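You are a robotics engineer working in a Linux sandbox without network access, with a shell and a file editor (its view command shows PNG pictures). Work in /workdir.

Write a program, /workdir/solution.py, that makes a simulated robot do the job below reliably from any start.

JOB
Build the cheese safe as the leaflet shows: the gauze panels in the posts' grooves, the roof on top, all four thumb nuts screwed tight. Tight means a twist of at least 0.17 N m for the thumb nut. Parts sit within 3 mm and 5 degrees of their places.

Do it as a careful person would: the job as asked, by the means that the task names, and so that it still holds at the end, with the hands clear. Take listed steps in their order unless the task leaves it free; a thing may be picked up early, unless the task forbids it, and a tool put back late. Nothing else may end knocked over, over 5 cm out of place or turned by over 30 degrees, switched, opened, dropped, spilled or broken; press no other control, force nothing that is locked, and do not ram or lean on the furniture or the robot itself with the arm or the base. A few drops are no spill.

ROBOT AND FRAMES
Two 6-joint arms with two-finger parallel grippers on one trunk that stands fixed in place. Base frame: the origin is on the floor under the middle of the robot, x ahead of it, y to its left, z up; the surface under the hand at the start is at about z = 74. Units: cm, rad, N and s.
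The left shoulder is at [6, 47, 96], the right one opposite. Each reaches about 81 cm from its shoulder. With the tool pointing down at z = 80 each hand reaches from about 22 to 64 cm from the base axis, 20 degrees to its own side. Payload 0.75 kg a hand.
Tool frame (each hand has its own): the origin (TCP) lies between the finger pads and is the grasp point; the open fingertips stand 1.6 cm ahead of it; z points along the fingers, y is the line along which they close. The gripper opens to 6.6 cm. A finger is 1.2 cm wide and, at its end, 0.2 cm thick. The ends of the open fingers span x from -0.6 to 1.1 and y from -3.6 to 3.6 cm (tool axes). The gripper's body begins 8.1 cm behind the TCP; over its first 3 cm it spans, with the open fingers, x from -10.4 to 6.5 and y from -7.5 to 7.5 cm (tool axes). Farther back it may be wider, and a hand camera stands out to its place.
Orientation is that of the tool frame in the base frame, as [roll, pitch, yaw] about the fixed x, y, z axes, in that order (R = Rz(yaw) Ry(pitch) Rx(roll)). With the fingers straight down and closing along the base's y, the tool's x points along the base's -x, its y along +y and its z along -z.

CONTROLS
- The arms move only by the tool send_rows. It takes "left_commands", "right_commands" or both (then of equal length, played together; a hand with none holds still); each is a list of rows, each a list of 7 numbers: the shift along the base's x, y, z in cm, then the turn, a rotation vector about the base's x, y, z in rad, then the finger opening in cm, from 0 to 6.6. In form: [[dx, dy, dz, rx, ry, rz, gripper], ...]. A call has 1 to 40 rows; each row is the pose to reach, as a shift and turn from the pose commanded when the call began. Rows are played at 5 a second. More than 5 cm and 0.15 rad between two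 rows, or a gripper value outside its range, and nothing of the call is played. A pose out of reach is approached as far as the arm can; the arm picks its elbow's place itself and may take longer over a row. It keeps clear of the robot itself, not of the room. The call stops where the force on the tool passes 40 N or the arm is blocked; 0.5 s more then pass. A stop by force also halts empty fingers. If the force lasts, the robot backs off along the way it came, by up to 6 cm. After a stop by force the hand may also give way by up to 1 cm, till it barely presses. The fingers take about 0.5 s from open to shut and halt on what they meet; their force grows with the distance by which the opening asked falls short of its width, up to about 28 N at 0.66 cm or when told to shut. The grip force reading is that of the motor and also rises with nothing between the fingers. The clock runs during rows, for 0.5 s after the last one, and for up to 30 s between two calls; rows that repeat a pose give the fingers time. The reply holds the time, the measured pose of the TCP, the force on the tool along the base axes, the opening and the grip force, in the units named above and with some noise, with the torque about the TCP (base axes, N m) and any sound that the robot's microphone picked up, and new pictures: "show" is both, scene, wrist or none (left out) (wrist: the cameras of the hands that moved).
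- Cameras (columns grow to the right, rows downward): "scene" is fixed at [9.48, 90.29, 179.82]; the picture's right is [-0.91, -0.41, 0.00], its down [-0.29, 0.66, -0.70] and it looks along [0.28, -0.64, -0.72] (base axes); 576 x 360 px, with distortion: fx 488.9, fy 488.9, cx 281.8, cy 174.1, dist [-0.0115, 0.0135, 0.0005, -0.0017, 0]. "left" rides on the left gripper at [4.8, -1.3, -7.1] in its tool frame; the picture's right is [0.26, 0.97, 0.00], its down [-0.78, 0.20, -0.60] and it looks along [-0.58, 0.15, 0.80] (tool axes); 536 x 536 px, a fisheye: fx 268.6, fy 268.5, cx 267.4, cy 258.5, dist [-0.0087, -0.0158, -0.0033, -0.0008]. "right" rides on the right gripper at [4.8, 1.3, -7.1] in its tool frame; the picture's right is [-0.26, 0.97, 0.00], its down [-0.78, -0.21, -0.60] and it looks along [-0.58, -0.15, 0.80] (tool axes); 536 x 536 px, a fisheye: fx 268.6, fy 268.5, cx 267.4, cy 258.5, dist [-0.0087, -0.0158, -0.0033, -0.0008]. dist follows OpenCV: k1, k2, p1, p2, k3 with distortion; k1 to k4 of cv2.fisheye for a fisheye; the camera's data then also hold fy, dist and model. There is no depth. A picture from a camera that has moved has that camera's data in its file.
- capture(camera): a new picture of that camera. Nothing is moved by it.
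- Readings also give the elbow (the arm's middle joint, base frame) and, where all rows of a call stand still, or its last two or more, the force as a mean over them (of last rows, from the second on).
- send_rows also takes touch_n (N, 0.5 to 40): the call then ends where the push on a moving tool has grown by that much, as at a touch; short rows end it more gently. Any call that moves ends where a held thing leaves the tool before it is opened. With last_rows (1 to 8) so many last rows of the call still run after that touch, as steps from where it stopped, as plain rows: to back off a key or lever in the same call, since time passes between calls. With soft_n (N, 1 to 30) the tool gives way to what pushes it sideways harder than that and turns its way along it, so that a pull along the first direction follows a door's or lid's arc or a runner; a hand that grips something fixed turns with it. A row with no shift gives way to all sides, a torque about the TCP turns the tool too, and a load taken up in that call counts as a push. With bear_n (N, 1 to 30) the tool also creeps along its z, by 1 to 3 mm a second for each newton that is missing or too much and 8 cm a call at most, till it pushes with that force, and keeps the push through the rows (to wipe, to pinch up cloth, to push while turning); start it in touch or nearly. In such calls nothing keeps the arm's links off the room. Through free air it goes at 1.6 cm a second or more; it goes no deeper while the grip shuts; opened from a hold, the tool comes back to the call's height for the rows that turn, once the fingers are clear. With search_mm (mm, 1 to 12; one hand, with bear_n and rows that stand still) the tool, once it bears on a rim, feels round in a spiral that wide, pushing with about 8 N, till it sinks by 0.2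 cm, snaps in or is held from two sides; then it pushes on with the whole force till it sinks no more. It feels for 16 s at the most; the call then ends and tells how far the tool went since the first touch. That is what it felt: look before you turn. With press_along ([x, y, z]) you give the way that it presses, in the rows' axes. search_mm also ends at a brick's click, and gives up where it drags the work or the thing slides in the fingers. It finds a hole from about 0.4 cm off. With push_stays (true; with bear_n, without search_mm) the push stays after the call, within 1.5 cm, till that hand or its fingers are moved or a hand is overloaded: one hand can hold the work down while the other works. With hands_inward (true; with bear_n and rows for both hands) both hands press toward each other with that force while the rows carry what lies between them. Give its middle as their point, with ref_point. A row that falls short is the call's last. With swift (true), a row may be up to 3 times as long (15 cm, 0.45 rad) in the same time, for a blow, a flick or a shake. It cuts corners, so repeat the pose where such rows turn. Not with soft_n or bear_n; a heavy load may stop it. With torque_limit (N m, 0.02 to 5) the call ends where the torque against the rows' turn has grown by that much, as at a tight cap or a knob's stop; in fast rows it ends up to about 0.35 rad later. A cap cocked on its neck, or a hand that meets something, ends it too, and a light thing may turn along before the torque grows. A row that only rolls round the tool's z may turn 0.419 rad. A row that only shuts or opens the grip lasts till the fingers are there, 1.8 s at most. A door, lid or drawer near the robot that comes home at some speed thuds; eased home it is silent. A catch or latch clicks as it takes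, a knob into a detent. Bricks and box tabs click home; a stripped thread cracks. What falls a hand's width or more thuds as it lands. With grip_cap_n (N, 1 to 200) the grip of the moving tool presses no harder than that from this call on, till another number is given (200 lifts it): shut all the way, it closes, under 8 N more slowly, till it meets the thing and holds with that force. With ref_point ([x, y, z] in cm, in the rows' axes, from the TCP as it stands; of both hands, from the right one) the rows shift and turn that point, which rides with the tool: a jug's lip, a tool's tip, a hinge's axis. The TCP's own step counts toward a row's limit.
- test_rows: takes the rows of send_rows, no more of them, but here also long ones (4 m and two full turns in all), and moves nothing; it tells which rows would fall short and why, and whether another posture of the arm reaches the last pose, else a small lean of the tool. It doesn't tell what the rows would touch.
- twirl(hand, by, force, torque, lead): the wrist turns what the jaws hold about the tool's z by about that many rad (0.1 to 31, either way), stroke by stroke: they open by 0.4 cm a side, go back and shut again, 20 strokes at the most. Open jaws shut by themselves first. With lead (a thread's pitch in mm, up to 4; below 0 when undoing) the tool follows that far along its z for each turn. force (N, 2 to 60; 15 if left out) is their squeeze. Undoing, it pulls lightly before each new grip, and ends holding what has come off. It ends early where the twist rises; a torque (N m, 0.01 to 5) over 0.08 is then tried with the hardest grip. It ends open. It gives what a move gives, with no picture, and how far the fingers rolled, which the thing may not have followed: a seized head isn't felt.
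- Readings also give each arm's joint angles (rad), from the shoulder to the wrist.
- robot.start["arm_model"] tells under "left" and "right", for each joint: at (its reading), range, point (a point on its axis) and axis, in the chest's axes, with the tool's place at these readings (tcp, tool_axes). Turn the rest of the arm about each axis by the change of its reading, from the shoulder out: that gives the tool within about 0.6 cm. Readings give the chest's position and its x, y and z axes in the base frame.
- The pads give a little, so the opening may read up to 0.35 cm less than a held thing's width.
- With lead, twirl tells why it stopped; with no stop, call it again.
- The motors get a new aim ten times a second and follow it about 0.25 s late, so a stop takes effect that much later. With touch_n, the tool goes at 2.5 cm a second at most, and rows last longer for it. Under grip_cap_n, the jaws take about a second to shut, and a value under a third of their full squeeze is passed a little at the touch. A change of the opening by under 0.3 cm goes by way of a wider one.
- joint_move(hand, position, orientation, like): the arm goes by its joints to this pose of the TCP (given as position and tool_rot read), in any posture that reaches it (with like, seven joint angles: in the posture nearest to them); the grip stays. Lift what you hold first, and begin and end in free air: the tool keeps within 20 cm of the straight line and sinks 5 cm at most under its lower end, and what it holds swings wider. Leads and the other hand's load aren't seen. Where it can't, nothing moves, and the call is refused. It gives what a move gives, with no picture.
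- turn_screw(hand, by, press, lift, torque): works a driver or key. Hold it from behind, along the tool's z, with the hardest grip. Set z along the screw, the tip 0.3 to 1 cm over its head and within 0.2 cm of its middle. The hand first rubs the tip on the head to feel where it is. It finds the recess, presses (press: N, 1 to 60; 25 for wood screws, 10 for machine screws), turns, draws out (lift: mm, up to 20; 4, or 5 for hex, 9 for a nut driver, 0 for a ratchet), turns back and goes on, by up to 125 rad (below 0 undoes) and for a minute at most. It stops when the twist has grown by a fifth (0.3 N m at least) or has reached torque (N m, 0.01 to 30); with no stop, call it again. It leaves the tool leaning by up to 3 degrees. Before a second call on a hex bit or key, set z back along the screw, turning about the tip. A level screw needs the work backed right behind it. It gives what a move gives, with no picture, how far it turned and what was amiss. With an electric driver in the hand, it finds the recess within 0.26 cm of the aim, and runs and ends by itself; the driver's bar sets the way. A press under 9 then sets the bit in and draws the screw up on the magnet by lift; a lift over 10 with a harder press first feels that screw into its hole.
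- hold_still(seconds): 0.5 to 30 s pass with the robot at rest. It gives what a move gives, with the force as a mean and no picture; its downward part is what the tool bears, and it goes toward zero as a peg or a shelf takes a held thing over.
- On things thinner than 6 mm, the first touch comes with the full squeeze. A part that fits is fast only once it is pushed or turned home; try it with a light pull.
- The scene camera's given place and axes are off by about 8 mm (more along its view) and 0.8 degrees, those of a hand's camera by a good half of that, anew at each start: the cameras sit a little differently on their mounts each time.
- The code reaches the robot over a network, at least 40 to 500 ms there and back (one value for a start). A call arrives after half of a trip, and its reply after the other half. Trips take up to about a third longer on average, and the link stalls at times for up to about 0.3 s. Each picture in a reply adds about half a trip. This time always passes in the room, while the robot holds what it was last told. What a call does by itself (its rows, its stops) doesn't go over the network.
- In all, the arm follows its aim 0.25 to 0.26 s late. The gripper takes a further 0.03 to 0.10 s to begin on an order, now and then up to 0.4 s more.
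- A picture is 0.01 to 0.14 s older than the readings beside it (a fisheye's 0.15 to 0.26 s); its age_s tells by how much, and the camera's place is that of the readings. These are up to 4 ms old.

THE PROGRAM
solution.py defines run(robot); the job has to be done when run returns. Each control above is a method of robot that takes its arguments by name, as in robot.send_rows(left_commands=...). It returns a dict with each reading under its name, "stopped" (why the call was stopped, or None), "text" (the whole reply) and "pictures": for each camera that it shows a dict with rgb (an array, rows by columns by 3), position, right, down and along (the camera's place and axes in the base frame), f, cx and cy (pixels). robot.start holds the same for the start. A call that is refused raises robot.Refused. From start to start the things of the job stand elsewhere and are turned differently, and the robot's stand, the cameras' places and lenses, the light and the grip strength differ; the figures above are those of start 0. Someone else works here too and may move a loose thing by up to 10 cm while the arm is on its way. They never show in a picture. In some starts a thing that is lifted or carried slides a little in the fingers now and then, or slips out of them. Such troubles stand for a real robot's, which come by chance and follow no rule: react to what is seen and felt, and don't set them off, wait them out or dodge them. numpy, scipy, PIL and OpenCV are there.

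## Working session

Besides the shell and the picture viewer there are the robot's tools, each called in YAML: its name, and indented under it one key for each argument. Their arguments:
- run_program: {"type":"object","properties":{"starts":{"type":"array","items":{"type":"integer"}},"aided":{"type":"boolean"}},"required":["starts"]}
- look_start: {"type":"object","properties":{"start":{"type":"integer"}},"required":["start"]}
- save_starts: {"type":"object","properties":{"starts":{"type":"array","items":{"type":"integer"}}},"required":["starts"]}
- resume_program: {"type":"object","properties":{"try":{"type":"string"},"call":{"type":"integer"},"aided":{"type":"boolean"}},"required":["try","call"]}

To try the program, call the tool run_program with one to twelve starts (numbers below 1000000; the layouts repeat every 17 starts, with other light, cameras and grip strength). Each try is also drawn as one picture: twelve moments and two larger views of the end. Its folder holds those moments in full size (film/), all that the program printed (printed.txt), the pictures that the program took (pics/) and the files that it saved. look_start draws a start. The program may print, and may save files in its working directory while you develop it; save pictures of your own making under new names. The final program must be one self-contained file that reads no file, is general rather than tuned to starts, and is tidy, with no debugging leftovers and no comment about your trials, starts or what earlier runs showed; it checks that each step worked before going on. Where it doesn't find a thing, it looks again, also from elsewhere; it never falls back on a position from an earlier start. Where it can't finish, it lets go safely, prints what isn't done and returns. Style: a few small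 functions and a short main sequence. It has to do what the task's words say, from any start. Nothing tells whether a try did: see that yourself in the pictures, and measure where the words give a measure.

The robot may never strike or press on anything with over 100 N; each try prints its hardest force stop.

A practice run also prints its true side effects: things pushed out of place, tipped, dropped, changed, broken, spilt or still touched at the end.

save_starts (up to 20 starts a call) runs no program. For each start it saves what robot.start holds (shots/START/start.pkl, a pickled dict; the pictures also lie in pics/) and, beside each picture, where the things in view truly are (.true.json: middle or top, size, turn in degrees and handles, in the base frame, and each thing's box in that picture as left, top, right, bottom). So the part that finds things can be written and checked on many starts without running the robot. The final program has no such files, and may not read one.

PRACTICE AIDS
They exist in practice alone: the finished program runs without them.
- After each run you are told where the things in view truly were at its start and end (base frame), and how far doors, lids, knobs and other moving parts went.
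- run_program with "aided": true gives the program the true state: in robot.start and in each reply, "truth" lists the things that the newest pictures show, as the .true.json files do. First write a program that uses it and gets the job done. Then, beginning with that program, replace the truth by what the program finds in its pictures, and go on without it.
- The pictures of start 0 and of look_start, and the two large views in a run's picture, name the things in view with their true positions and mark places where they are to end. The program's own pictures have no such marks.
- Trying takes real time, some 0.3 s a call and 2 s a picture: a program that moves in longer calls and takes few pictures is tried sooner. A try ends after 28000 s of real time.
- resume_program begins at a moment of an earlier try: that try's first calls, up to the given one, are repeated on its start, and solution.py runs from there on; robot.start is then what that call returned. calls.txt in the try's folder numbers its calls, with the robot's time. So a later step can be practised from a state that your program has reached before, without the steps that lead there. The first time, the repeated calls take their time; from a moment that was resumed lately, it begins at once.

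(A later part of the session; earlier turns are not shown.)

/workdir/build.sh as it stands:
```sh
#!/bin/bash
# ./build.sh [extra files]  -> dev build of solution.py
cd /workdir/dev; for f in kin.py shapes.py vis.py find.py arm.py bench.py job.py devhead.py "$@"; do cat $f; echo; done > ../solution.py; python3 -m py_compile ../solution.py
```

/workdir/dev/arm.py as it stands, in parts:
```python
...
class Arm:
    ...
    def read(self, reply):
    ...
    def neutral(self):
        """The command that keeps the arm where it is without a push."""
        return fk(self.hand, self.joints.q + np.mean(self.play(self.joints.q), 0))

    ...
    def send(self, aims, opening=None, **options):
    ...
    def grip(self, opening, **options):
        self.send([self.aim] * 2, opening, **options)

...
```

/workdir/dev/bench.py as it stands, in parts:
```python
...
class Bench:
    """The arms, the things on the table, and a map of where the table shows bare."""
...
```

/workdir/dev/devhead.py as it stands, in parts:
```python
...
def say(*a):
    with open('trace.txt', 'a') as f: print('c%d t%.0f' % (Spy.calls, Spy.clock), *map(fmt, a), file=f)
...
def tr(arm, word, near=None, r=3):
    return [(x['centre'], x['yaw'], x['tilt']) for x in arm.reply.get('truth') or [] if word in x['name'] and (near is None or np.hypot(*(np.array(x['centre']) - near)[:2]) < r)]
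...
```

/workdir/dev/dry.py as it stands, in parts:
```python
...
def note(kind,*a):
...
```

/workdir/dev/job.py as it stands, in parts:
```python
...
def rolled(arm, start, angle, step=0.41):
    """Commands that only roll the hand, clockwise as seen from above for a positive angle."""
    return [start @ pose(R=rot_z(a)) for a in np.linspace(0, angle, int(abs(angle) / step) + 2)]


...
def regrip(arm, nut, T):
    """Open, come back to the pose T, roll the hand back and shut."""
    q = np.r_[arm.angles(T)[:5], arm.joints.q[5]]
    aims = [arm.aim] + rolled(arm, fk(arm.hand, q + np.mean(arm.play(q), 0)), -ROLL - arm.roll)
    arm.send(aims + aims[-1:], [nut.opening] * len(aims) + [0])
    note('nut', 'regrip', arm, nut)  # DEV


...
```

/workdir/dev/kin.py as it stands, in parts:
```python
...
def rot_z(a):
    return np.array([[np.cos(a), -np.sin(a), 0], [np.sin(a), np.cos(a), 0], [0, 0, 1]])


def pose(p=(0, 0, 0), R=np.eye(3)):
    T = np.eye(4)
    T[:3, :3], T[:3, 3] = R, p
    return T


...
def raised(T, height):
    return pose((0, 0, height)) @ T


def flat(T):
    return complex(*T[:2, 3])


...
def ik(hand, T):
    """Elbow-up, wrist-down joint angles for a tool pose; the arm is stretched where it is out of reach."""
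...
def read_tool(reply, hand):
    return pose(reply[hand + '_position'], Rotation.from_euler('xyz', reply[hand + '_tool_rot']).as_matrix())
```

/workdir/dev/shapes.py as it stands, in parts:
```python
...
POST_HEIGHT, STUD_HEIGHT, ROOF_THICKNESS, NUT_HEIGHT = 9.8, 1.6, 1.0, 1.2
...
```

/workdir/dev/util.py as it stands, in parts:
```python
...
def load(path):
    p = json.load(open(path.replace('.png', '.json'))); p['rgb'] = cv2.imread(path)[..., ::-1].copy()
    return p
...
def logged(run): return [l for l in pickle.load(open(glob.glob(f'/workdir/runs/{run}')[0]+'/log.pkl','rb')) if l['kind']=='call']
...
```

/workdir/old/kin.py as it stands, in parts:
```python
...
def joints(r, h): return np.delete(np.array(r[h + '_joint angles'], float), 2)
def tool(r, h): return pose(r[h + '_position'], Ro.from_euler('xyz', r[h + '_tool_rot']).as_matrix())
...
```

View /workdir/runs/023_start69/film.png

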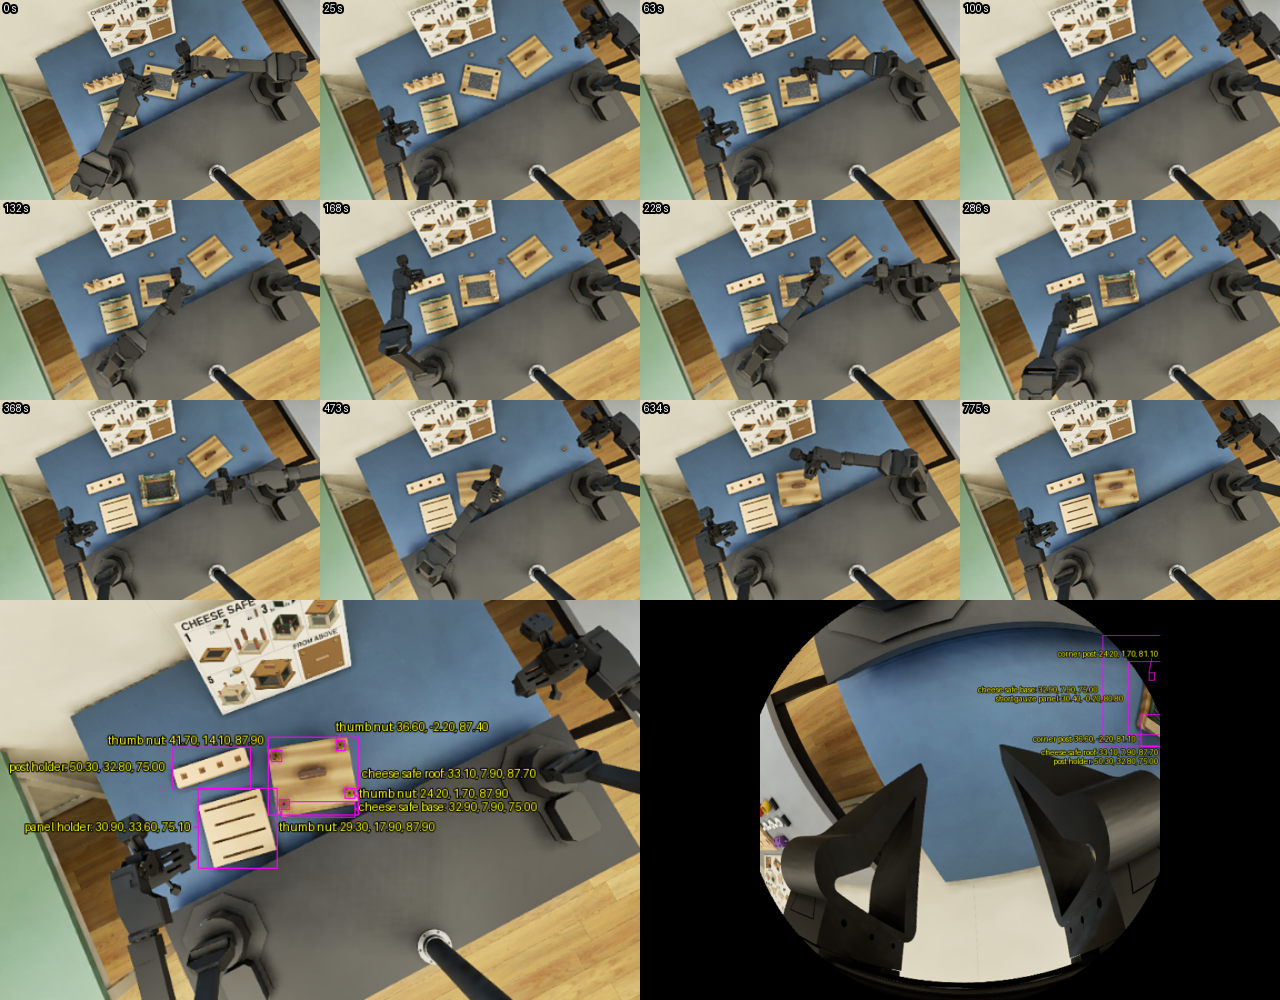

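```bash
cd /workdir; cat > /tmp/q.py <<'E'
exec(open('/workdir/dev/util.py').read())
for run in sys.argv[1:]:
    C=logged(run); print(run,len(C))
    for i,c in enumerate(C):
        kw=c['kw']; r=c['reply']
        if c['name']=='twirl' or 'torque_limit' in kw and (r['stopped']):
            h=kw.get('hand') or ('left' if 'left_commands' in kw else 'right')
            rows=kw.get(h+'_commands')
            print(i+1,c['name'],{k:v for k,v in kw.items() if 'commands' not in k},len(rows or []), rows and np.round(rows[1],3), r[h+'_wrist_torque'], r[h+'_grip_force'], r[h+'_finger_gap'], '%.1f'%r['clock'])
            print('    ',' | '.join(l for l in r['text'].split('\n') if not l.startswith(('clock', 'left_', 'right_', 'chest', 'left joints', 'right joints', 'truth')))[:500])
E
python3 /tmp/q.py 020_start60 021_start60 022_start60 023_start69; grep -n -i 'stroke\|regrip\|step\|twirl\|tz' runs/020_start60/trace.txt | cut -c1-250 | tail -40
```

```text
020_start60 161
120 send_rows {'torque_limit': 0.15, 'show': 'wrist'} 14 [ 0.     0.     0.     0.083  0.031 -0.809  0.   ] [-0.15, 0.02, -0.07] 32.7 2.24 421.4
     stopped in row 14 (left hand): the torque grew by the amount asked; the commanded pose is now the measured one
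158 send_rows {'torque_limit': 0.22, 'show': 'wrist'} 26 [ 0.     0.     0.     0.007  0.003 -0.077  0.   ] [0.31, 0.2, 0.14] 33.2 2.31 554.2
     stopped in row 8 (left hand): the torque grew by the amount asked; the commanded pose is now the measured one
021_start60 166
114 send_rows {'torque_limit': 0.12, 'show': 'wrist'} 15 [ 0.     0.     0.     0.044  0.023 -0.404  0.   ] [-0.09, 0.01, 0.05] 1.0 1.42 625.5
     stopped in row 15 (left hand): the held thing left the tool; the commanded pose is now the measured one
022_start60 136
023_start69 223
198 send_rows {'torque_limit': 0.2} 39 [-0.004 -0.075 -0.071 -0.     0.005 -0.099  0.   ] [0.38, -0.08, -0.02] 24.1 0.01 699.6
     stopped in row 35 (right hand): the held thing left the tool; the commanded pose is now the measured one
205 send_rows {'torque_limit': 0.2} 39 [ 0.253  0.102  1.182  0.018 -0.01  -0.101  0.   ] [-0.11, 0.17, 0.0] 26.1 0.02 722.4
     stopped in row 18 (right hand): the held thing left the tool; the commanded pose is now the measured one
212 send_rows {'torque_limit': 0.2} 39 [ 0.188  0.106  0.987  0.013 -0.006 -0.101  0.   ] [-0.02, -0.11, -0.02] 25.7 0.0 742.9
     stopped in row 21 (right hand): the held thing left the tool; the commanded pose is now the measured one
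219 send_rows {'torque_limit': 0.2} 39 [ 0.214  0.019  1.236  0.024 -0.012 -0.102  0.   ] [0.14, 0.01, -0.05] 25.6 0.02 763.3
     stopped in row 17 (right hand): the held thing left the tool; the commanded pose is now the measured one
156:c113 t396 set tz 0.08 q6 0.088 lead6 -4 gap 2.35 33.00 tool [ 0.06 -0.09  2.05] [2.5, -3.2, 5.3] [([31.1, 8.9, 88.1], 93.0, 0)] [([38.8, 16.6, 87.7], 8.0)] 
157:c114 t401 first tz 0.02 q6 -2.846 lead6 -4 gap 2.34 32.80 tool [-0.05 -0.04  1.92] [-0.9, 2.2, 3.4] [([31.1, 8.9, 87.9], -74.0, 1)] [([38.8, 16.5, 87.7], 8.0)] 
158:c116 t404 lowered tz 0.00 q6 -2.846 lead6 2 gap 3.56 0.10 tool [-0.02 -0.1   1.37] [2.6, -3.7, 5.7] [([31.0, 9.0, 87.9], -74.0, 0)] [([38.7, 16.6, 87.7], 7.0)] 
159:c117 t409 back tz 0.01 q6 2.849 lead6 1 gap 2.40 33.00 tool [-0.06  0.06  1.02] [-3.3, 8.4, -0.3] [([31.0, 9.0, 87.9], -74.0, 0)] [([38.7, 16.6, 87.7], 7.0)] 
160:c118 t413 fwd tz 0.06 q6 -2.841 lead6 -9 gap 2.40 33.10 tool [-0.09  0.    0.93] [-4.4, 5.9, 0.3] [([31.0, 9.0, 87.8], -40.0, 0)] [([38.7, 16.6, 87.7], 7.0)] 
161:c119 t417 back tz 0.03 q6 2.855 lead6 -5 gap 2.35 33.30 tool [-0.18  0.01  0.92] [-2.3, 4.6, 1.0] [([30.9, 9.0, 87.8], -40.0, 1)] [([38.5, 16.5, 87.7], 7.0)] 
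163:c120 t421 fwd tz -0.06 q6 -2.707 lead6 0 gap 2.24 32.70 tool [0.02 0.06 0.89] [-1.5, 2.2, -1.8] [([31.0, 9.1, 87.7], -7.0, 0)] [([38.5, 16.5, 87.7], 8.0)] stopped in row 14 (left hand): the torque grew by the amount asked; the commanded pose is n
164:c121 t426 back tz 0.01 q6 2.015 lead6 -15 gap 2.24 33.20 tool [0.06 0.09 1.  ] [-3.1, 7.0, 0.4] [([31.0, 9.0, 87.7], -7.0, 0)] [([38.5, 16.4, 87.7], 7.0)] 
165:c122 t427 step tz 0.04 q6 1.993 lead6 -23 gap 2.24 32.80 tool [0.05 0.08 1.01] [-4.6, 8.1, -0.5] [([31.0, 9.0, 87.7], -9.0, 0)] [([38.5, 16.4, 87.7], 7.0)] 
166:c123 t428 step tz -0.01 q6 1.964 lead6 -24 gap 2.24 32.60 tool [0.04 0.07 1.01] [-4.2, 5.0, -1.0] [([31.0, 9.0, 87.7], -10.0, 0)] [([38.5, 16.4, 87.7], 7.0)] 
167:c124 t429 step tz 0.06 q6 1.934 lead6 -24 gap 2.24 33.20 tool [0.03 0.07 1.01] [0.4, 0.4, 0.6] [([31.0, 8.9, 87.7], -12.0, 0)] [([38.5, 16.4, 87.7], 7.0)] 
168:c125 t430 step tz 0.08 q6 1.904 lead6 -24 gap 2.24 33.30 tool [0.02 0.07 1.  ] [0.5, -2.0, 1.5] [([31.0, 8.9, 87.7], -14.0, 0)] [([38.5, 16.4, 87.7], 7.0)] 
169:c126 t431 step tz 0.09 q6 1.875 lead6 -25 gap 2.24 33.00 tool [0.03 0.06 1.01] [0.5, -0.1, 2.1] [([31.0, 8.9, 87.7], -15.0, 0)] [([38.5, 16.4, 87.7], 7.0)] 
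170:c127 t432 step tz 0.06 q6 1.847 lead6 -27 gap 2.24 33.20 tool [0.03 0.05 1.  ] [-0.3, 1.0, -0.2] [([31.0, 8.9, 87.7], -17.0, 0)] [([38.5, 16.4, 87.7], 7.0)] 
173:c129 t436 released tz 0.00 q6 1.850 lead6 -3 gap 3.94 0.00 tool [0.04 0.18 6.85] [-0.6, 2.3, -8.2] [([31.0, 9.0, 87.7], -17.0, 0)] [([38.5, 16.4, 87.7], 7.0)] 
191:c145 t486 set tz -0.00 q6 -0.081 lead6 -2 gap 2.36 33.10 tool [ 0.11 -0.11  1.84] [2.0, -4.0, 9.0] [([29.3, 21.9, 87.9], 70.0, 0)] [([38.6, 16.3, 87.7], 7.0)] 
192:c146 t489 first tz 0.11 q6 -2.836 lead6 -14 gap 2.33 33.60 tool [0.02 0.07 1.76] [-6.1, 7.0, 4.8] [([29.4, 21.8, 87.9], -89.0, 1)] [([38.6, 16.3, 87.7], 7.0)] 
193:c148 t492 lowered tz -0.01 q6 -2.848 lead6 8 gap 3.50 0.00 tool [0.03 0.01 1.31] [1.3, -0.1, 4.7] [([29.4, 21.9, 87.9], -89.0, 0)] [([38.5, 16.4, 87.7], 7.0)] 
194:c148 t492 refused row 2 steps farther than a row can; nothing moved
195:c148 t492 refused row 2 steps farther than a row can; nothing moved
196:c148 t492 refused row 2 steps farther than a row can; nothing moved
197:c148 t492 refused row 2 steps farther than a row can; nothing moved
198:c148 t492 refused row 2 steps farther than a row can; nothing moved
199:c149 t501 light tz -0.00 q6 -2.843 lead6 -7 gap 2.36 2.00 tool [-0.02  0.08  1.05] [-2.3, 3.2, 0.7] [([29.3, 21.9, 87.8], -6.0, 0)] [([38.5, 16.4, 87.7], 7.0)] 
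201:c150 t507 light tz -0.03 q6 2.462 lead6 0 gap 2.45 5.50 tool [-0.03  0.09  1.03] [-0.1, 0.2, 0.6] [([29.3, 21.9, 87.8], -7.0, 0)] [([38.5, 16.4, 87.7], 7.0)] stopped in row 20 (left hand): the held thing left the tool; the commanded pose is now t
202:c151 t512 light tz 0.01 q6 -2.828 lead6 -22 gap 2.32 2.50 tool [-0.03  0.07  1.  ] [-3.0, 3.9, 0.8] [([29.3, 21.9, 87.7], 42.0, 0)] [([38.5, 16.4, 87.7], 7.0)] 
204:c152 t518 light tz 0.08 q6 2.371 lead6 0 gap 2.32 2.00 tool [-0.05  0.06  1.  ] [1.3, -1.8, 1.9] [([29.3, 21.9, 87.7], 19.0, 0)] [([38.5, 16.4, 87.7], 7.0)] stopped in row 20 (left hand): the held thing left the tool; the commanded pose is now th
205:c153 t523 light tz -0.08 q6 -2.813 lead6 -37 gap 2.45 5.10 tool [-0.03  0.02  0.92] [0.2, 0.9, 0.6] [([29.3, 21.8, 87.6], 55.0, 0)] [([38.5, 16.4, 87.7], 7.0)] 
206:c154 t530 light tz 0.04 q6 -2.805 lead6 -45 gap 2.43 6.20 tool [-0.04  0.02  1.03] [-1.9, 2.5, -0.3] [([29.4, 21.8, 87.6], 100.0, 0)] [([38.6, 16.5, 87.7], 8.0)] 
207:c155 t538 light tz 0.06 q6 -2.813 lead6 -37 gap 2.39 4.30 tool [-0.05  0.04  0.99] [-2.8, 2.1, -0.4] [([29.4, 21.8, 87.5], 134.0, 0)] [([38.6, 16.5, 87.7], 8.0)] 
208:c156 t545 light tz 0.09 q6 -2.806 lead6 -44 gap 2.46 8.00 tool [-0.05  0.12  0.93] [-2.3, 0.6, 0.1] [([29.3, 21.9, 87.4], -82.0, 0)] [([38.6, 16.5, 87.7], 8.0)] 
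209:c157 t550 back tz -0.00 q6 2.037 lead6 -37 gap 2.31 32.90 tool [-0.04  0.2   1.  ] [-5.0, 6.4, -0.1] [([29.2, 21.9, 87.4], -82.0, 1)] [([38.5, 16.6, 87.8], 8.0)] 
211:c158 t554 final tz 0.10 q6 1.794 lead6 0 gap 2.31 33.20 tool [0.05 0.21 1.02] [1.2, -0.7, 0.3] [([29.3, 21.9, 87.4], -96.0, 0)] [([38.5, 16.5, 87.8], 8.0)] stopped in row 8 (left hand): the torque grew by the amount asked; the commanded pose is n
214:c160 t558 released tz 0.04 q6 1.782 lead6 -3 gap 3.92 0.00 tool [-0.06  0.31  6.76] [0.1, 1.4, -8.6] [([29.3, 21.9, 87.4], -95.0, 0)] [([38.6, 16.5, 87.7], 8.0)] 
```

```bash
cd /workdir; grep -v '  view' runs/021_start60/trace.txt | grep -i 'stroke\|regrip\|step\|twirl\|tz\|STOP' | cut -c1-250 | tail -50; ls runs/023_start69 | head -20; cat runs/023_start69/printed.txt; tail -5 runs/023_start69/calls.txt | cut -c1-400
```

```text
c101 t569 first tz 0.02 q6 -2.839 lead6 -11 gap 2.23 33.10 tool [-0.07 -0.12  1.84] [-15.8, 15.6, 2.2] [([48.0, 11.0, 87.9], -47.0, 1)] [([38.9, 16.8, 87.7], 6.0, 0)] 
c103 t575 back tz 0.02 q6 2.850 lead6 0 gap 2.41 6.10 tool [-0.   -0.05  1.46] [3.3, -2.9, 0.5] [([47.9, 11.2, 87.9], -48.0, 0)] [([38.9, 16.9, 87.7], 6.0, 0)] 
c104 t579 fwd tz 0.02 q6 -2.838 lead6 -12 gap 2.30 7.50 tool [-0.05 -0.05  1.64] [-17.7, 15.9, -1.6] [([47.8, 11.2, 88.1], -1.0, 0)] [([38.8, 16.8, 87.8], 6.0, 1)] 
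c105 t584 back tz -0.02 q6 2.850 lead6 -0 gap 2.35 6.40 tool [ 0.   -0.09  1.53] [13.4, -11.6, 2.5] [([47.9, 11.2, 87.8], 0.0, 0)] [([38.9, 16.8, 87.7], 6.0, 0)] 
c106 t588 fwd tz 0.08 q6 -2.833 lead6 -17 gap 2.28 8.60 tool [-0.03 -0.07  1.52] [3.2, -3.1, -0.4] [([47.8, 11.2, 87.8], 44.0, 0)] [([38.8, 16.8, 87.7], 6.0, 0)] 
c107 t594 back tz -0.05 q6 2.844 lead6 6 gap 2.38 6.20 tool [ 0.07 -0.08  1.75] [-5.3, 4.9, 0.0] [([48.0, 11.2, 87.7], 44.0, 1)] [([38.9, 16.8, 87.7], 6.0, 0)] 
c108 t598 fwd tz -0.02 q6 -2.835 lead6 -15 gap 2.28 8.60 tool [ 0.01 -0.14  1.69] [10.8, -11.5, 2.0] [([47.8, 11.1, 87.7], 89.0, 0)] [([38.7, 16.7, 87.7], 6.0, 0)] 
c109 t603 back tz -0.02 q6 2.851 lead6 -1 gap 2.40 7.20 tool [-0.03  0.03  1.64] [1.2, -2.8, 0.1] [([47.9, 11.2, 87.6], 90.0, 0)] [([38.8, 16.8, 87.7], 6.0, 0)] 
c110 t607 fwd tz 0.02 q6 -2.837 lead6 -13 gap 2.26 8.40 tool [-0.05 -0.06  1.62] [-7.7, 7.3, 0.0] [([47.9, 11.1, 87.6], 134.0, 0)] [([38.8, 16.8, 87.7], 6.0, 0)] 
c111 t612 back tz 0.01 q6 2.848 lead6 2 gap 2.39 6.90 tool [ 0.07 -0.07  1.72] [7.7, -6.7, 2.1] [([48.0, 11.2, 87.6], 134.0, 1)] [([38.8, 16.7, 87.7], 6.0, 0)] 
c112 t616 fwd tz 0.06 q6 -2.844 lead6 -6 gap 2.25 9.10 tool [ 0.  -0.1  1.7] [-12.2, 10.5, -0.6] [([47.8, 11.1, 87.5], 179.0, 0)] [([38.7, 16.7, 87.7], 6.0, 0)] 
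c113 t621 back tz -0.02 q6 2.852 lead6 -2 gap 2.35 7.00 tool [ 0.05 -0.05  1.72] [-6.2, 5.9, 0.3] [([47.9, 11.2, 87.5], 180.0, 1)] [([38.8, 16.8, 87.7], 6.0, 0)] 
c114 t626   STOP stopped in row 15 (left hand): the held thing left the tool; the commanded pose is now the measured one
c114 t626 fwd tz 0.06 q6 -2.575 lead6 0 gap 1.42 1.00 tool [0.58 0.04 1.72] [-6.8, 5.9, -2.6] [([47.2, 11.3, 87.4], -54.0, 0)] [([38.2, 17.1, 87.7], 4.0, 0)] stopped in row 15 (left hand): the held thing left the tool; the commanded pose is now the m
c115 t628 back tz -0.02 q6 -1.009 lead6 9 gap 0.01 25.60 tool [0.38 0.34 1.46] [4.1, -2.3, 3.7] [([48.0, 9.9, 87.5], -52.0, 7)] [([38.9, 15.4, 88.9], 6.0, 7)] 
c116 t630 step tz -0.01 q6 -1.055 lead6 -5 gap 0.01 25.70 tool [0.38 0.34 1.44] [8.3, -5.4, 3.9] [([47.9, 9.9, 87.5], -52.0, 7)] [([38.8, 15.4, 88.9], 6.0, 7)] 
c117 t631 step tz 0.05 q6 -1.123 lead6 3 gap 0.01 26.00 tool [0.35 0.33 1.43] [12.8, -11.3, 5.9] [([47.9, 9.9, 87.5], -52.0, 7)] [([38.7, 15.4, 88.9], 6.0, 7)] 
c118 t633 step tz 0.01 q6 -1.183 lead6 3 gap 0.01 26.20 tool [0.32 0.33 1.4 ] [12.5, -10.4, 5.3] [([47.8, 9.9, 87.5], -51.0, 7)] [([38.7, 15.4, 88.8], 6.0, 7)] 
c119 t634 step tz -0.00 q6 -1.240 lead6 -0 gap 0.01 26.40 tool [0.29 0.31 1.4 ] [3.7, -2.7, 1.8] [([47.7, 9.9, 87.5], -51.0, 7)] [([38.5, 15.4, 88.7], 6.0, 7)] 
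c120 t635 step tz 0.01 q6 -1.300 lead6 -0 gap 0.01 25.90 tool [0.27 0.31 1.38] [3.4, -1.2, 1.9] [([47.5, 10.0, 87.5], -51.0, 6)] [([38.3, 15.5, 88.5], 6.0, 6)] 
c121 t637 step tz 0.03 q6 -1.362 lead6 2 gap 0.01 25.90 tool [0.25 0.32 1.38] [6.8, -4.9, 1.8] [([47.5, 10.0, 87.5], -51.0, 6)] [([38.3, 15.5, 88.5], 6.0, 6)] 
c122 t638 step tz 0.02 q6 -1.417 lead6 -3 gap 0.01 25.80 tool [0.26 0.31 1.37] [9.9, -7.6, 2.7] [([47.5, 10.0, 87.5], -51.0, 6)] [([38.3, 15.5, 88.5], 6.0, 6)] 
c123 t640 step tz 0.01 q6 -1.477 lead6 -3 gap 0.01 25.90 tool [0.28 0.31 1.38] [-1.9, 4.7, -2.2] [([47.5, 10.0, 87.5], -51.0, 6)] [([38.3, 15.5, 88.5], 6.0, 6)] 
c124 t641 step tz 0.01 q6 -1.540 lead6 0 gap 0.01 25.10 tool [0.24 0.35 1.41] [3.7, -1.6, 1.5] [([47.5, 10.0, 87.5], -51.0, 6)] [([38.3, 15.5, 88.5], 6.0, 6)] 
c125 t642 step tz 0.01 q6 -1.602 lead6 2 gap 0.01 25.70 tool [0.25 0.34 1.44] [-5.8, 7.4, -2.3] [([47.5, 10.0, 87.5], -51.0, 6)] [([38.3, 15.5, 88.5], 6.0, 6)] 
c126 t644 step tz 0.01 q6 -1.659 lead6 -1 gap 0.01 25.50 tool [0.27 0.34 1.45] [-3.8, 5.3, -2.0] [([47.5, 10.0, 87.5], -51.0, 6)] [([38.3, 15.5, 88.5], 6.0, 6)] 
c127 t645 step tz -0.01 q6 -1.720 lead6 -0 gap 0.01 25.30 tool [0.29 0.32 1.46] [0.5, 1.2, 0.2] [([47.4, 10.0, 87.5], -51.0, 6)] [([38.3, 15.5, 88.5], 6.0, 6)] 
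c128 t647 step tz 0.03 q6 -1.778 lead6 -2 gap 0.01 25.90 tool [0.25 0.35 1.47] [-2.2, 3.6, -1.1] [([47.4, 10.0, 87.5], -51.0, 6)] [([38.3, 15.5, 88.5], 6.0, 6)] 
c129 t648 step tz 0.05 q6 -1.840 lead6 0 gap 0.01 25.50 tool [0.28 0.32 1.47] [6.3, -3.9, 2.4] [([47.4, 10.0, 87.5], -51.0, 6)] [([38.3, 15.5, 88.5], 6.0, 6)] 
c131 t652 released tz -0.02 q6 -1.844 lead6 5 gap 3.89 0.00 tool [0.04 2.13 7.1 ] [-1.4, 2.2, -7.6] [([47.4, 10.0, 87.5], -52.0, 6)] [([38.2, 15.5, 88.5], 6.0, 6)] 
calls.txt
film
film.png
log.pkl
pics
printed.txt
solution.py
state008.pkl
state016.pkl
state027.pkl
state036.pkl
state045.pkl
state054.pkl
state065.pkl
state077.pkl
state089.pkl
state101.pkl
state114.pkl
state124.pkl
state142.pkl
Stopped, as a thumb nut does not come tight. Not done: tightening the nuts.
calls 223 clock 775 real 1648 in calls 1547
219 763.3 s send_rows
220 764.5 s send_rows
221 765.9 s send_rows
222 768.2 s send_rows
223 775.1 s send_rows
```

```bash
cd /workdir
cat > /tmp/mk.py <<'E'
exec(open('/workdir/dev/util.py').read())
L=pickle.load(open('/workdir/runs/023_start69/log.pkl','rb'))
print([ (l['call'],l['h']) for l in L if l['kind']=='before'][-22:])
C=[l for l in L if l['kind']=='call']
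for i in (195,196,197): print(C[i]['reply']['text'][:1500]); 
print(C[195]['reply'].keys()); print(C[195]['reply']['truth'])
E
python3 /tmp/mk.py
```

```text
[(149, 'right'), (151, 'right'), (153, 'left'), (157, 'left'), (158, 'left'), (161, 'left'), (163, 'right'), (167, 'right'), (168, 'right'), (170, 'right'), (172, 'left'), (176, 'left'), (177, 'left'), (180, 'left'), (182, 'right'), (201, 'right'), (202, 'right'), (208, 'right'), (209, 'right'), (215, 'right'), (216, 'right'), (222, 'right')]
clock: 687.2
left_position: [26.64, 44.74, 101.06]
left_tool_rot: [-3.117, 0.007, -3.094]
left_contact_force: [1.8, 0.0, 0.7]
left_wrist_torque: [0.01, -0.03, 0.0]
left_finger_gap: 3.92
left_grip_force: 0.0
left_joint angles: [0.086, -0.501, 0.0, 2.21, 0.024, 1.422, 0.129]
left_elbow: [-3.04, 47.96, 125.1]
right_position: [36.3, -3.56, 88.88]
right_tool_rot: [-3.122, -0.016, 1.248]
right_contact_force: [-6.2, -8.5, -0.3]
right_wrist_torque: [0.2, -0.22, 0.08]
right_finger_gap: 2.2
right_grip_force: 32.7
right_joint angles: [0.953, 0.681, 0.0, 1.115, 0.024, 1.335, 2.84]
right_elbow: [19.71, -27.9, 115.82]
right joints allow a turn about the tool's z of: [0.175, -5.76]
chest position: [-0.02, 0.01, 96.0]
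chest axes: [[1.0, 0.0, 0.0], [0.0, 1.0, 0.0], [0.0, 0.0, 1.0]]
clock: 692.1
left_position: [26.64, 44.74, 101.07]
left_tool_rot: [-3.117, 0.007, -3.094]
left_contact_force: [1.2, -0.7, -0.7]
left_wrist_torque: [-0.01, -0.03, -0.04]
left_finger_gap: 3.92
left_grip_force: 0.1
left_joint angles: [0.086, -0.501, 0.0, 2.21, 0.024, 1.422, 0.129]
left_elbow: [-3.04, 47.96, 125.1]
right_position: [36.26, -3.59, 89.08]
right_tool_rot: [-3.118, 0.001, 0.658]
right_contact_force: [-11.0, -15.0, 0.0]
right_wrist_torque: [0.33, -0.33, -0.03]
right_finger_gap: 2.33
right_grip_force: 33.1
right_joint angles: [0.953, 0.681, 0.0, 1.11, 0.024, 1.346, -2.852]
right_elbow: [19.71, -27.9, 115.82]
right joints allow a turn about the tool's z of: [5.76, -0.175]
chest position: [-0.02, 0.01, 96.0]
chest axes: [[1.0, 0.0, 0.0], [0.0, 1.0, 0.0], [0.0, 0.0, 1.0]]
clock: 699.6
left_position: [26.63, 44.74, 101.08]
left_tool_rot: [-3.117, 0.007, -3.094]
left_contact_force: [1.3, -0.5, -0.5]
left_wrist_torque: [0.04, -0.01, -0.03]
left_finger_gap: 3.92
left_grip_force: 0.1
left_joint angles: [0.086, -0.501, 0.0, 2.21, 0.024, 1.422, 0.129]
left_elbow: [-3.3, 47.71, 125.35]
right_position: [36.27, -3.81, 89.1]
right_tool_rot: [3.124, -0.005, -2.486]
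right_contact_force: [-0.9, -0.3, 0.6]
right_wrist_torque: [0.38, -0.08, -0.02]
right_finger_gap: 0.01
right_grip_force: 24.1
right_joint angles: [0.953, 0.679, 0.0, 1.112, 0.017, 1.353, 0.291]
right_elbow: [19.68, -27.84, 115.38]
right joints allow a turn about the tool's z of: [2.618, -3.316]
chest position: [-0.02, 0.0, 96.0]
chest axes: [[1.0, 0.0, 0.0001], [0.0, 1.0, 0.0001], [-0.0001, -0.0001, 1.0]]
stopped in row 35 (right hand): the held thing left the tool; the commanded pose is now the measured one
dict_keys(['stopped', 'text', 'clock', 'left_position', 'left_tool_rot', 'left_contact_force', 'left_wrist_torque', 'left_finger_gap', 'left_grip_force', 'left_joint angles', 'left_elbow', 'right_position', 'right_tool_rot', 'right_contact_force', 'right_wrist_torque', 'right_finger_gap', 'right_grip_force', 'right_joint angles', 'right_elbow', "right joints allow a turn about the tool's z of", 'chest position', 'chest axes', 'truth', 'pictures'])
[{'name': 'cheese safe base', 'centre': [32.9, 6.6, 75.0], 'size': [21.4, 17.4, 2.0], 'yaw': -108.0, 'tilt': 0, 'foot_top_z': [74.0, 76.0]}, {'name': 'corner post', 'centre': [41.7, 12.6, 81.0], 'size': [2.4, 2.4, 12.7], 'yaw': 159.0, 'tilt': 0, 'foot_top_z': [74.7, 87.4]}, {'name': 'corner post', 'centre': [29.4, 16.7, 81.0], 'size': [2.4, 2.4, 12.7], 'yaw': -111.0, 'tilt': 0, 'foot_top_z': [74.7, 87.4]}, {'name': 'corner post', 'centre': [24.0, 0.6, 81.0], 'size': [2.4, 2.4, 12.7], 'yaw': -21.0, 'tilt': 0, 'foot_top_z': [74.7, 87.4]}, {'name': 'corner post', 'centre': [36.4, -3.6, 81.1], 'size': [2.4, 2.4, 12.7], 'yaw': 68.0, 'tilt': 0, 'foot_top_z': [74.7, 87.4]}, {'name': 'short gauze panel', 'centre': [30.2, -1.5, 80.9], 'size': [11.7, 0.6, 9.7], 'yaw': -18.0, 'tilt': 0, 'foot_top_z': [76.0, 85.7]}, {'name': 'long gauze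 panel', 'centre': [39.0, 4.6, 80.8], 'size': [15.7, 0.6, 9.7], 'yaw': -108.0, 'tilt': 0, 'foot_top_z': [76.0, 85.7]}, {'name': 'short gauze panel', 'centre': [35.6, 14.6, 80.8], 'size': [11.7, 0.6, 9.7], 'yaw': -18.0, 'tilt': 0, 'foot_top_z': [76.0, 85.7]}, {'name': 'long gauze panel', 'centre': [26.7, 8.6, 80.8], 'size': [15.7, 0.6, 9.7], 'yaw': -108.0, 'tilt': 0, 'foot_top_z': [76.0, 85.7]}, {'name': 'cheese safe roof', 'centre': [33.0, 6.5, 87.7], 'size': [21.4, 17.4, 3.8], 'yaw': -108.0, 'tilt': 0, 'foot_top_z': [85.8, 89.6]}, {'name': 'thumb nut', 'centre': [29.4, 16.7, 87.9], 'size': [2.5, 2.5, 1.2], 'yaw': -62.0, 'tilt': 0, 'foot_top_z': [87.3, 88.5]}, {'name': 'thumb nut', 'centre': [36.4, -3.6, 87.4], 'size': [2.5, 2.5, 1.2], 'yaw': 43.0, 'tilt': 0, 'foot_top_z': [86.8, 88.0]}, {'name': 'thumb nut', 'centre': [24.0, 0.6, 87.9], 'size': [2.5, 2.5, 1.2], 'yaw': 106.0, 'tilt': 0, 'foot_top_z': [87.3, 88.5]}, {'name': 'thumb nut', 'centre': [41.7, 12.6, 87.9], 'size': [2.5, 2.5, 1.2], 'yaw': -83.0, 'tilt': 0, 'foot_top_z': [87.3, 88.5]}, {'name': 'panel holder', 'centre': [30.9, 33.6, 75.1], 'size': [18.4, 18.4, 2.2], 'yaw': -101.0, 'tilt': 0, 'foot_top_z': [74.0, 76.2]}, {'name': 'leaflet', 'centre': [71.1, 1.2, 87.3], 'size': [42.0, 19.3, 26.5], 'yaw': -96.0, 'tilt': 0, 'foot_top_z': [74.0, 100.5]}]
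```

```bash
cd /workdir; cat > dev/x6h.py <<'E'
RESUME='/workdir/runs/023_start69/state180.pkl'
def rep(tag, arm, nut):
    r = arm.reply; n = tr(arm, 'nut', nut.T[:3, 3], 3); ro = tr(arm, 'roof'); ba = tr(arm, 'base')
    say(tag, 'tz %.2f' % (-read_tool(r, arm.hand)[:3, 2] @ r[arm.hand + '_wrist_torque']), 'roll %.3f' % arm.roll, 'lead6 %.0f' % (1e3 * (ik(arm.hand, arm.aim) - arm.joints.q)[5]),
        'gap', arm.gap, 'gf', r[arm.hand + '_grip_force'], 'tool', arm.tool.T[:3, 3] - nut.seat.T[:3, 3], r[arm.hand + '_contact_force'], 'nut', n and (n[0][0], n[0][1] - ro[0][1]), 'roof', ro and ro[0][:2], 'base', ba and ba[0][1], 'post', [p[1] for p in tr(arm, 'post', nut.T[:3, 3], 3)])
def setup(robot):
    bench = Bench(robot); note('resume', bench)
    arm = bench.arms[1]; nut = min(bench.nuts, key=lambda n: abs(flat(n.T) - flat(arm.tool.T)))
    arm.aim, arm.opening = arm.neutral(), 0
    arm.send([arm.aim]); rep('start', arm, nut)
    return bench, arm, nut
def steps(arm, nut, n, d=0.03):
    for k in range(n):
        arm.send([arm.aim @ pose(R=rot_z(d))] * 3); rep('step', arm, nut)
        if arm.gap < 2.0 or arm.roll > 2.95: break
E
cat > dev/x6.py <<'E'
def main(robot):
    bench, arm, nut = setup(robot)
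    if abs(arm.gap - 2.3) > 0.3: return
    T = pose(np.r_[arm.tool.T[:2, 3], bench.crown.T[2, 3] + ROOF_THICKNESS + 1.8], arm.tool.T[:3, :3])
    regrip(arm, nut, T); rep('regrip', arm, nut)
    arm.send(rolled(arm, raised(arm.neutral(), -0.25), 0.8, 0.1)); rep('fast', arm, nut)
    steps(arm, nut, 55)
    arm.grip(4); rep('open', arm, nut)
    arm.send([arm.aim], show='wrist')
E
./build.sh x6h.py x6.py
```

```text
(no output)
```

resume_program:
  try: "023_start69"
  call: 196
  aided: true

```text
start 69: the program ran to its end; ended at 763 s after 60 calls; force stops 0; side effects: none; picture: runs/024_start69/film.png
truly, at the start (base frame, cm): cheese safe base middle [36.6, 3.5, 75.0], turned -128.0 degrees; corner post middle [51.5, 40.9, 81.0], turned -98.0 degrees; corner post middle [50.7, 35.5, 81.0], turned -98.0 degrees; corner post middle [49.9, 30.0, 81.0], turned -98.0 degrees; corner post middle [49.1, 24.6, 81.0], turned -98.0 degrees; short gauze panel middle [23.8, 34.9, 79.3], turned -101.0 degrees; long gauze panel middle [28.5, 34.0, 79.3], turned -101.0 degrees; short gauze panel middle [33.2, 33.1, 79.3], turned -101.0 degrees; long gauze panel middle [37.9, 32.2, 79.3], turned -101.0 degrees; cheese safe roof middle [37.0, -29.9, 75.9], turned -80.0 degrees; thumb nut middle [31.8, -50.8, 74.6], turned 3.0 degrees; thumb nut middle [42.4, -13.5, 74.6], turned 29.0 degrees; thumb nut middle [54.0, 0.6, 74.6], turned -80.0 degrees; thumb nut middle [53.9, -21.3, 74.6], turned -25.0 degrees; panel holder middle [30.9, 33.6, 75.1], turned -101.0 degrees; post holder middle [50.3, 32.8, 75.0], turned -98.0 degrees
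truly, at the end (base frame, cm): cheese safe base middle [32.9, 6.7, 75.0], turned -108.0 degrees; corner post middle [29.3, 16.8, 81.0], turned -108.0 degrees; corner post middle [24.2, 0.6, 81.0], turned -18.0 degrees; corner post middle [36.5, -3.3, 81.1], turned 69.0 degrees; short gauze panel middle [30.4, -1.4, 80.8], turned -17.0 degrees; long gauze panel middle [39.2, 4.8, 80.8], turned -108.0 degrees; short gauze panel middle [35.6, 14.8, 80.8], turned -17.0 degrees; long gauze panel middle [26.7, 8.6, 80.8], turned -108.0 degrees; cheese safe roof middle [33.0, 6.6, 87.7], turned -108.0 degrees; thumb nut middle [29.3, 16.8, 87.9], turned -59.0 degrees; thumb nut middle [36.5, -3.3, 87.4], turned -48.0 degrees; thumb nut middle [24.2, 0.6, 87.9], turned 107.0 degrees; thumb nut middle [41.7, 12.9, 87.9], turned -82.0 degrees; panel holder middle [30.9, 33.6, 75.1], turned -101.0 degrees; leaflet middle [71.1, 1.2, 87.3], turned -96.0 degrees; post holder middle [50.3, 32.8, 75.0], turned -98.0 degrees
calls 60 clock 763 real 321 in calls 321
```

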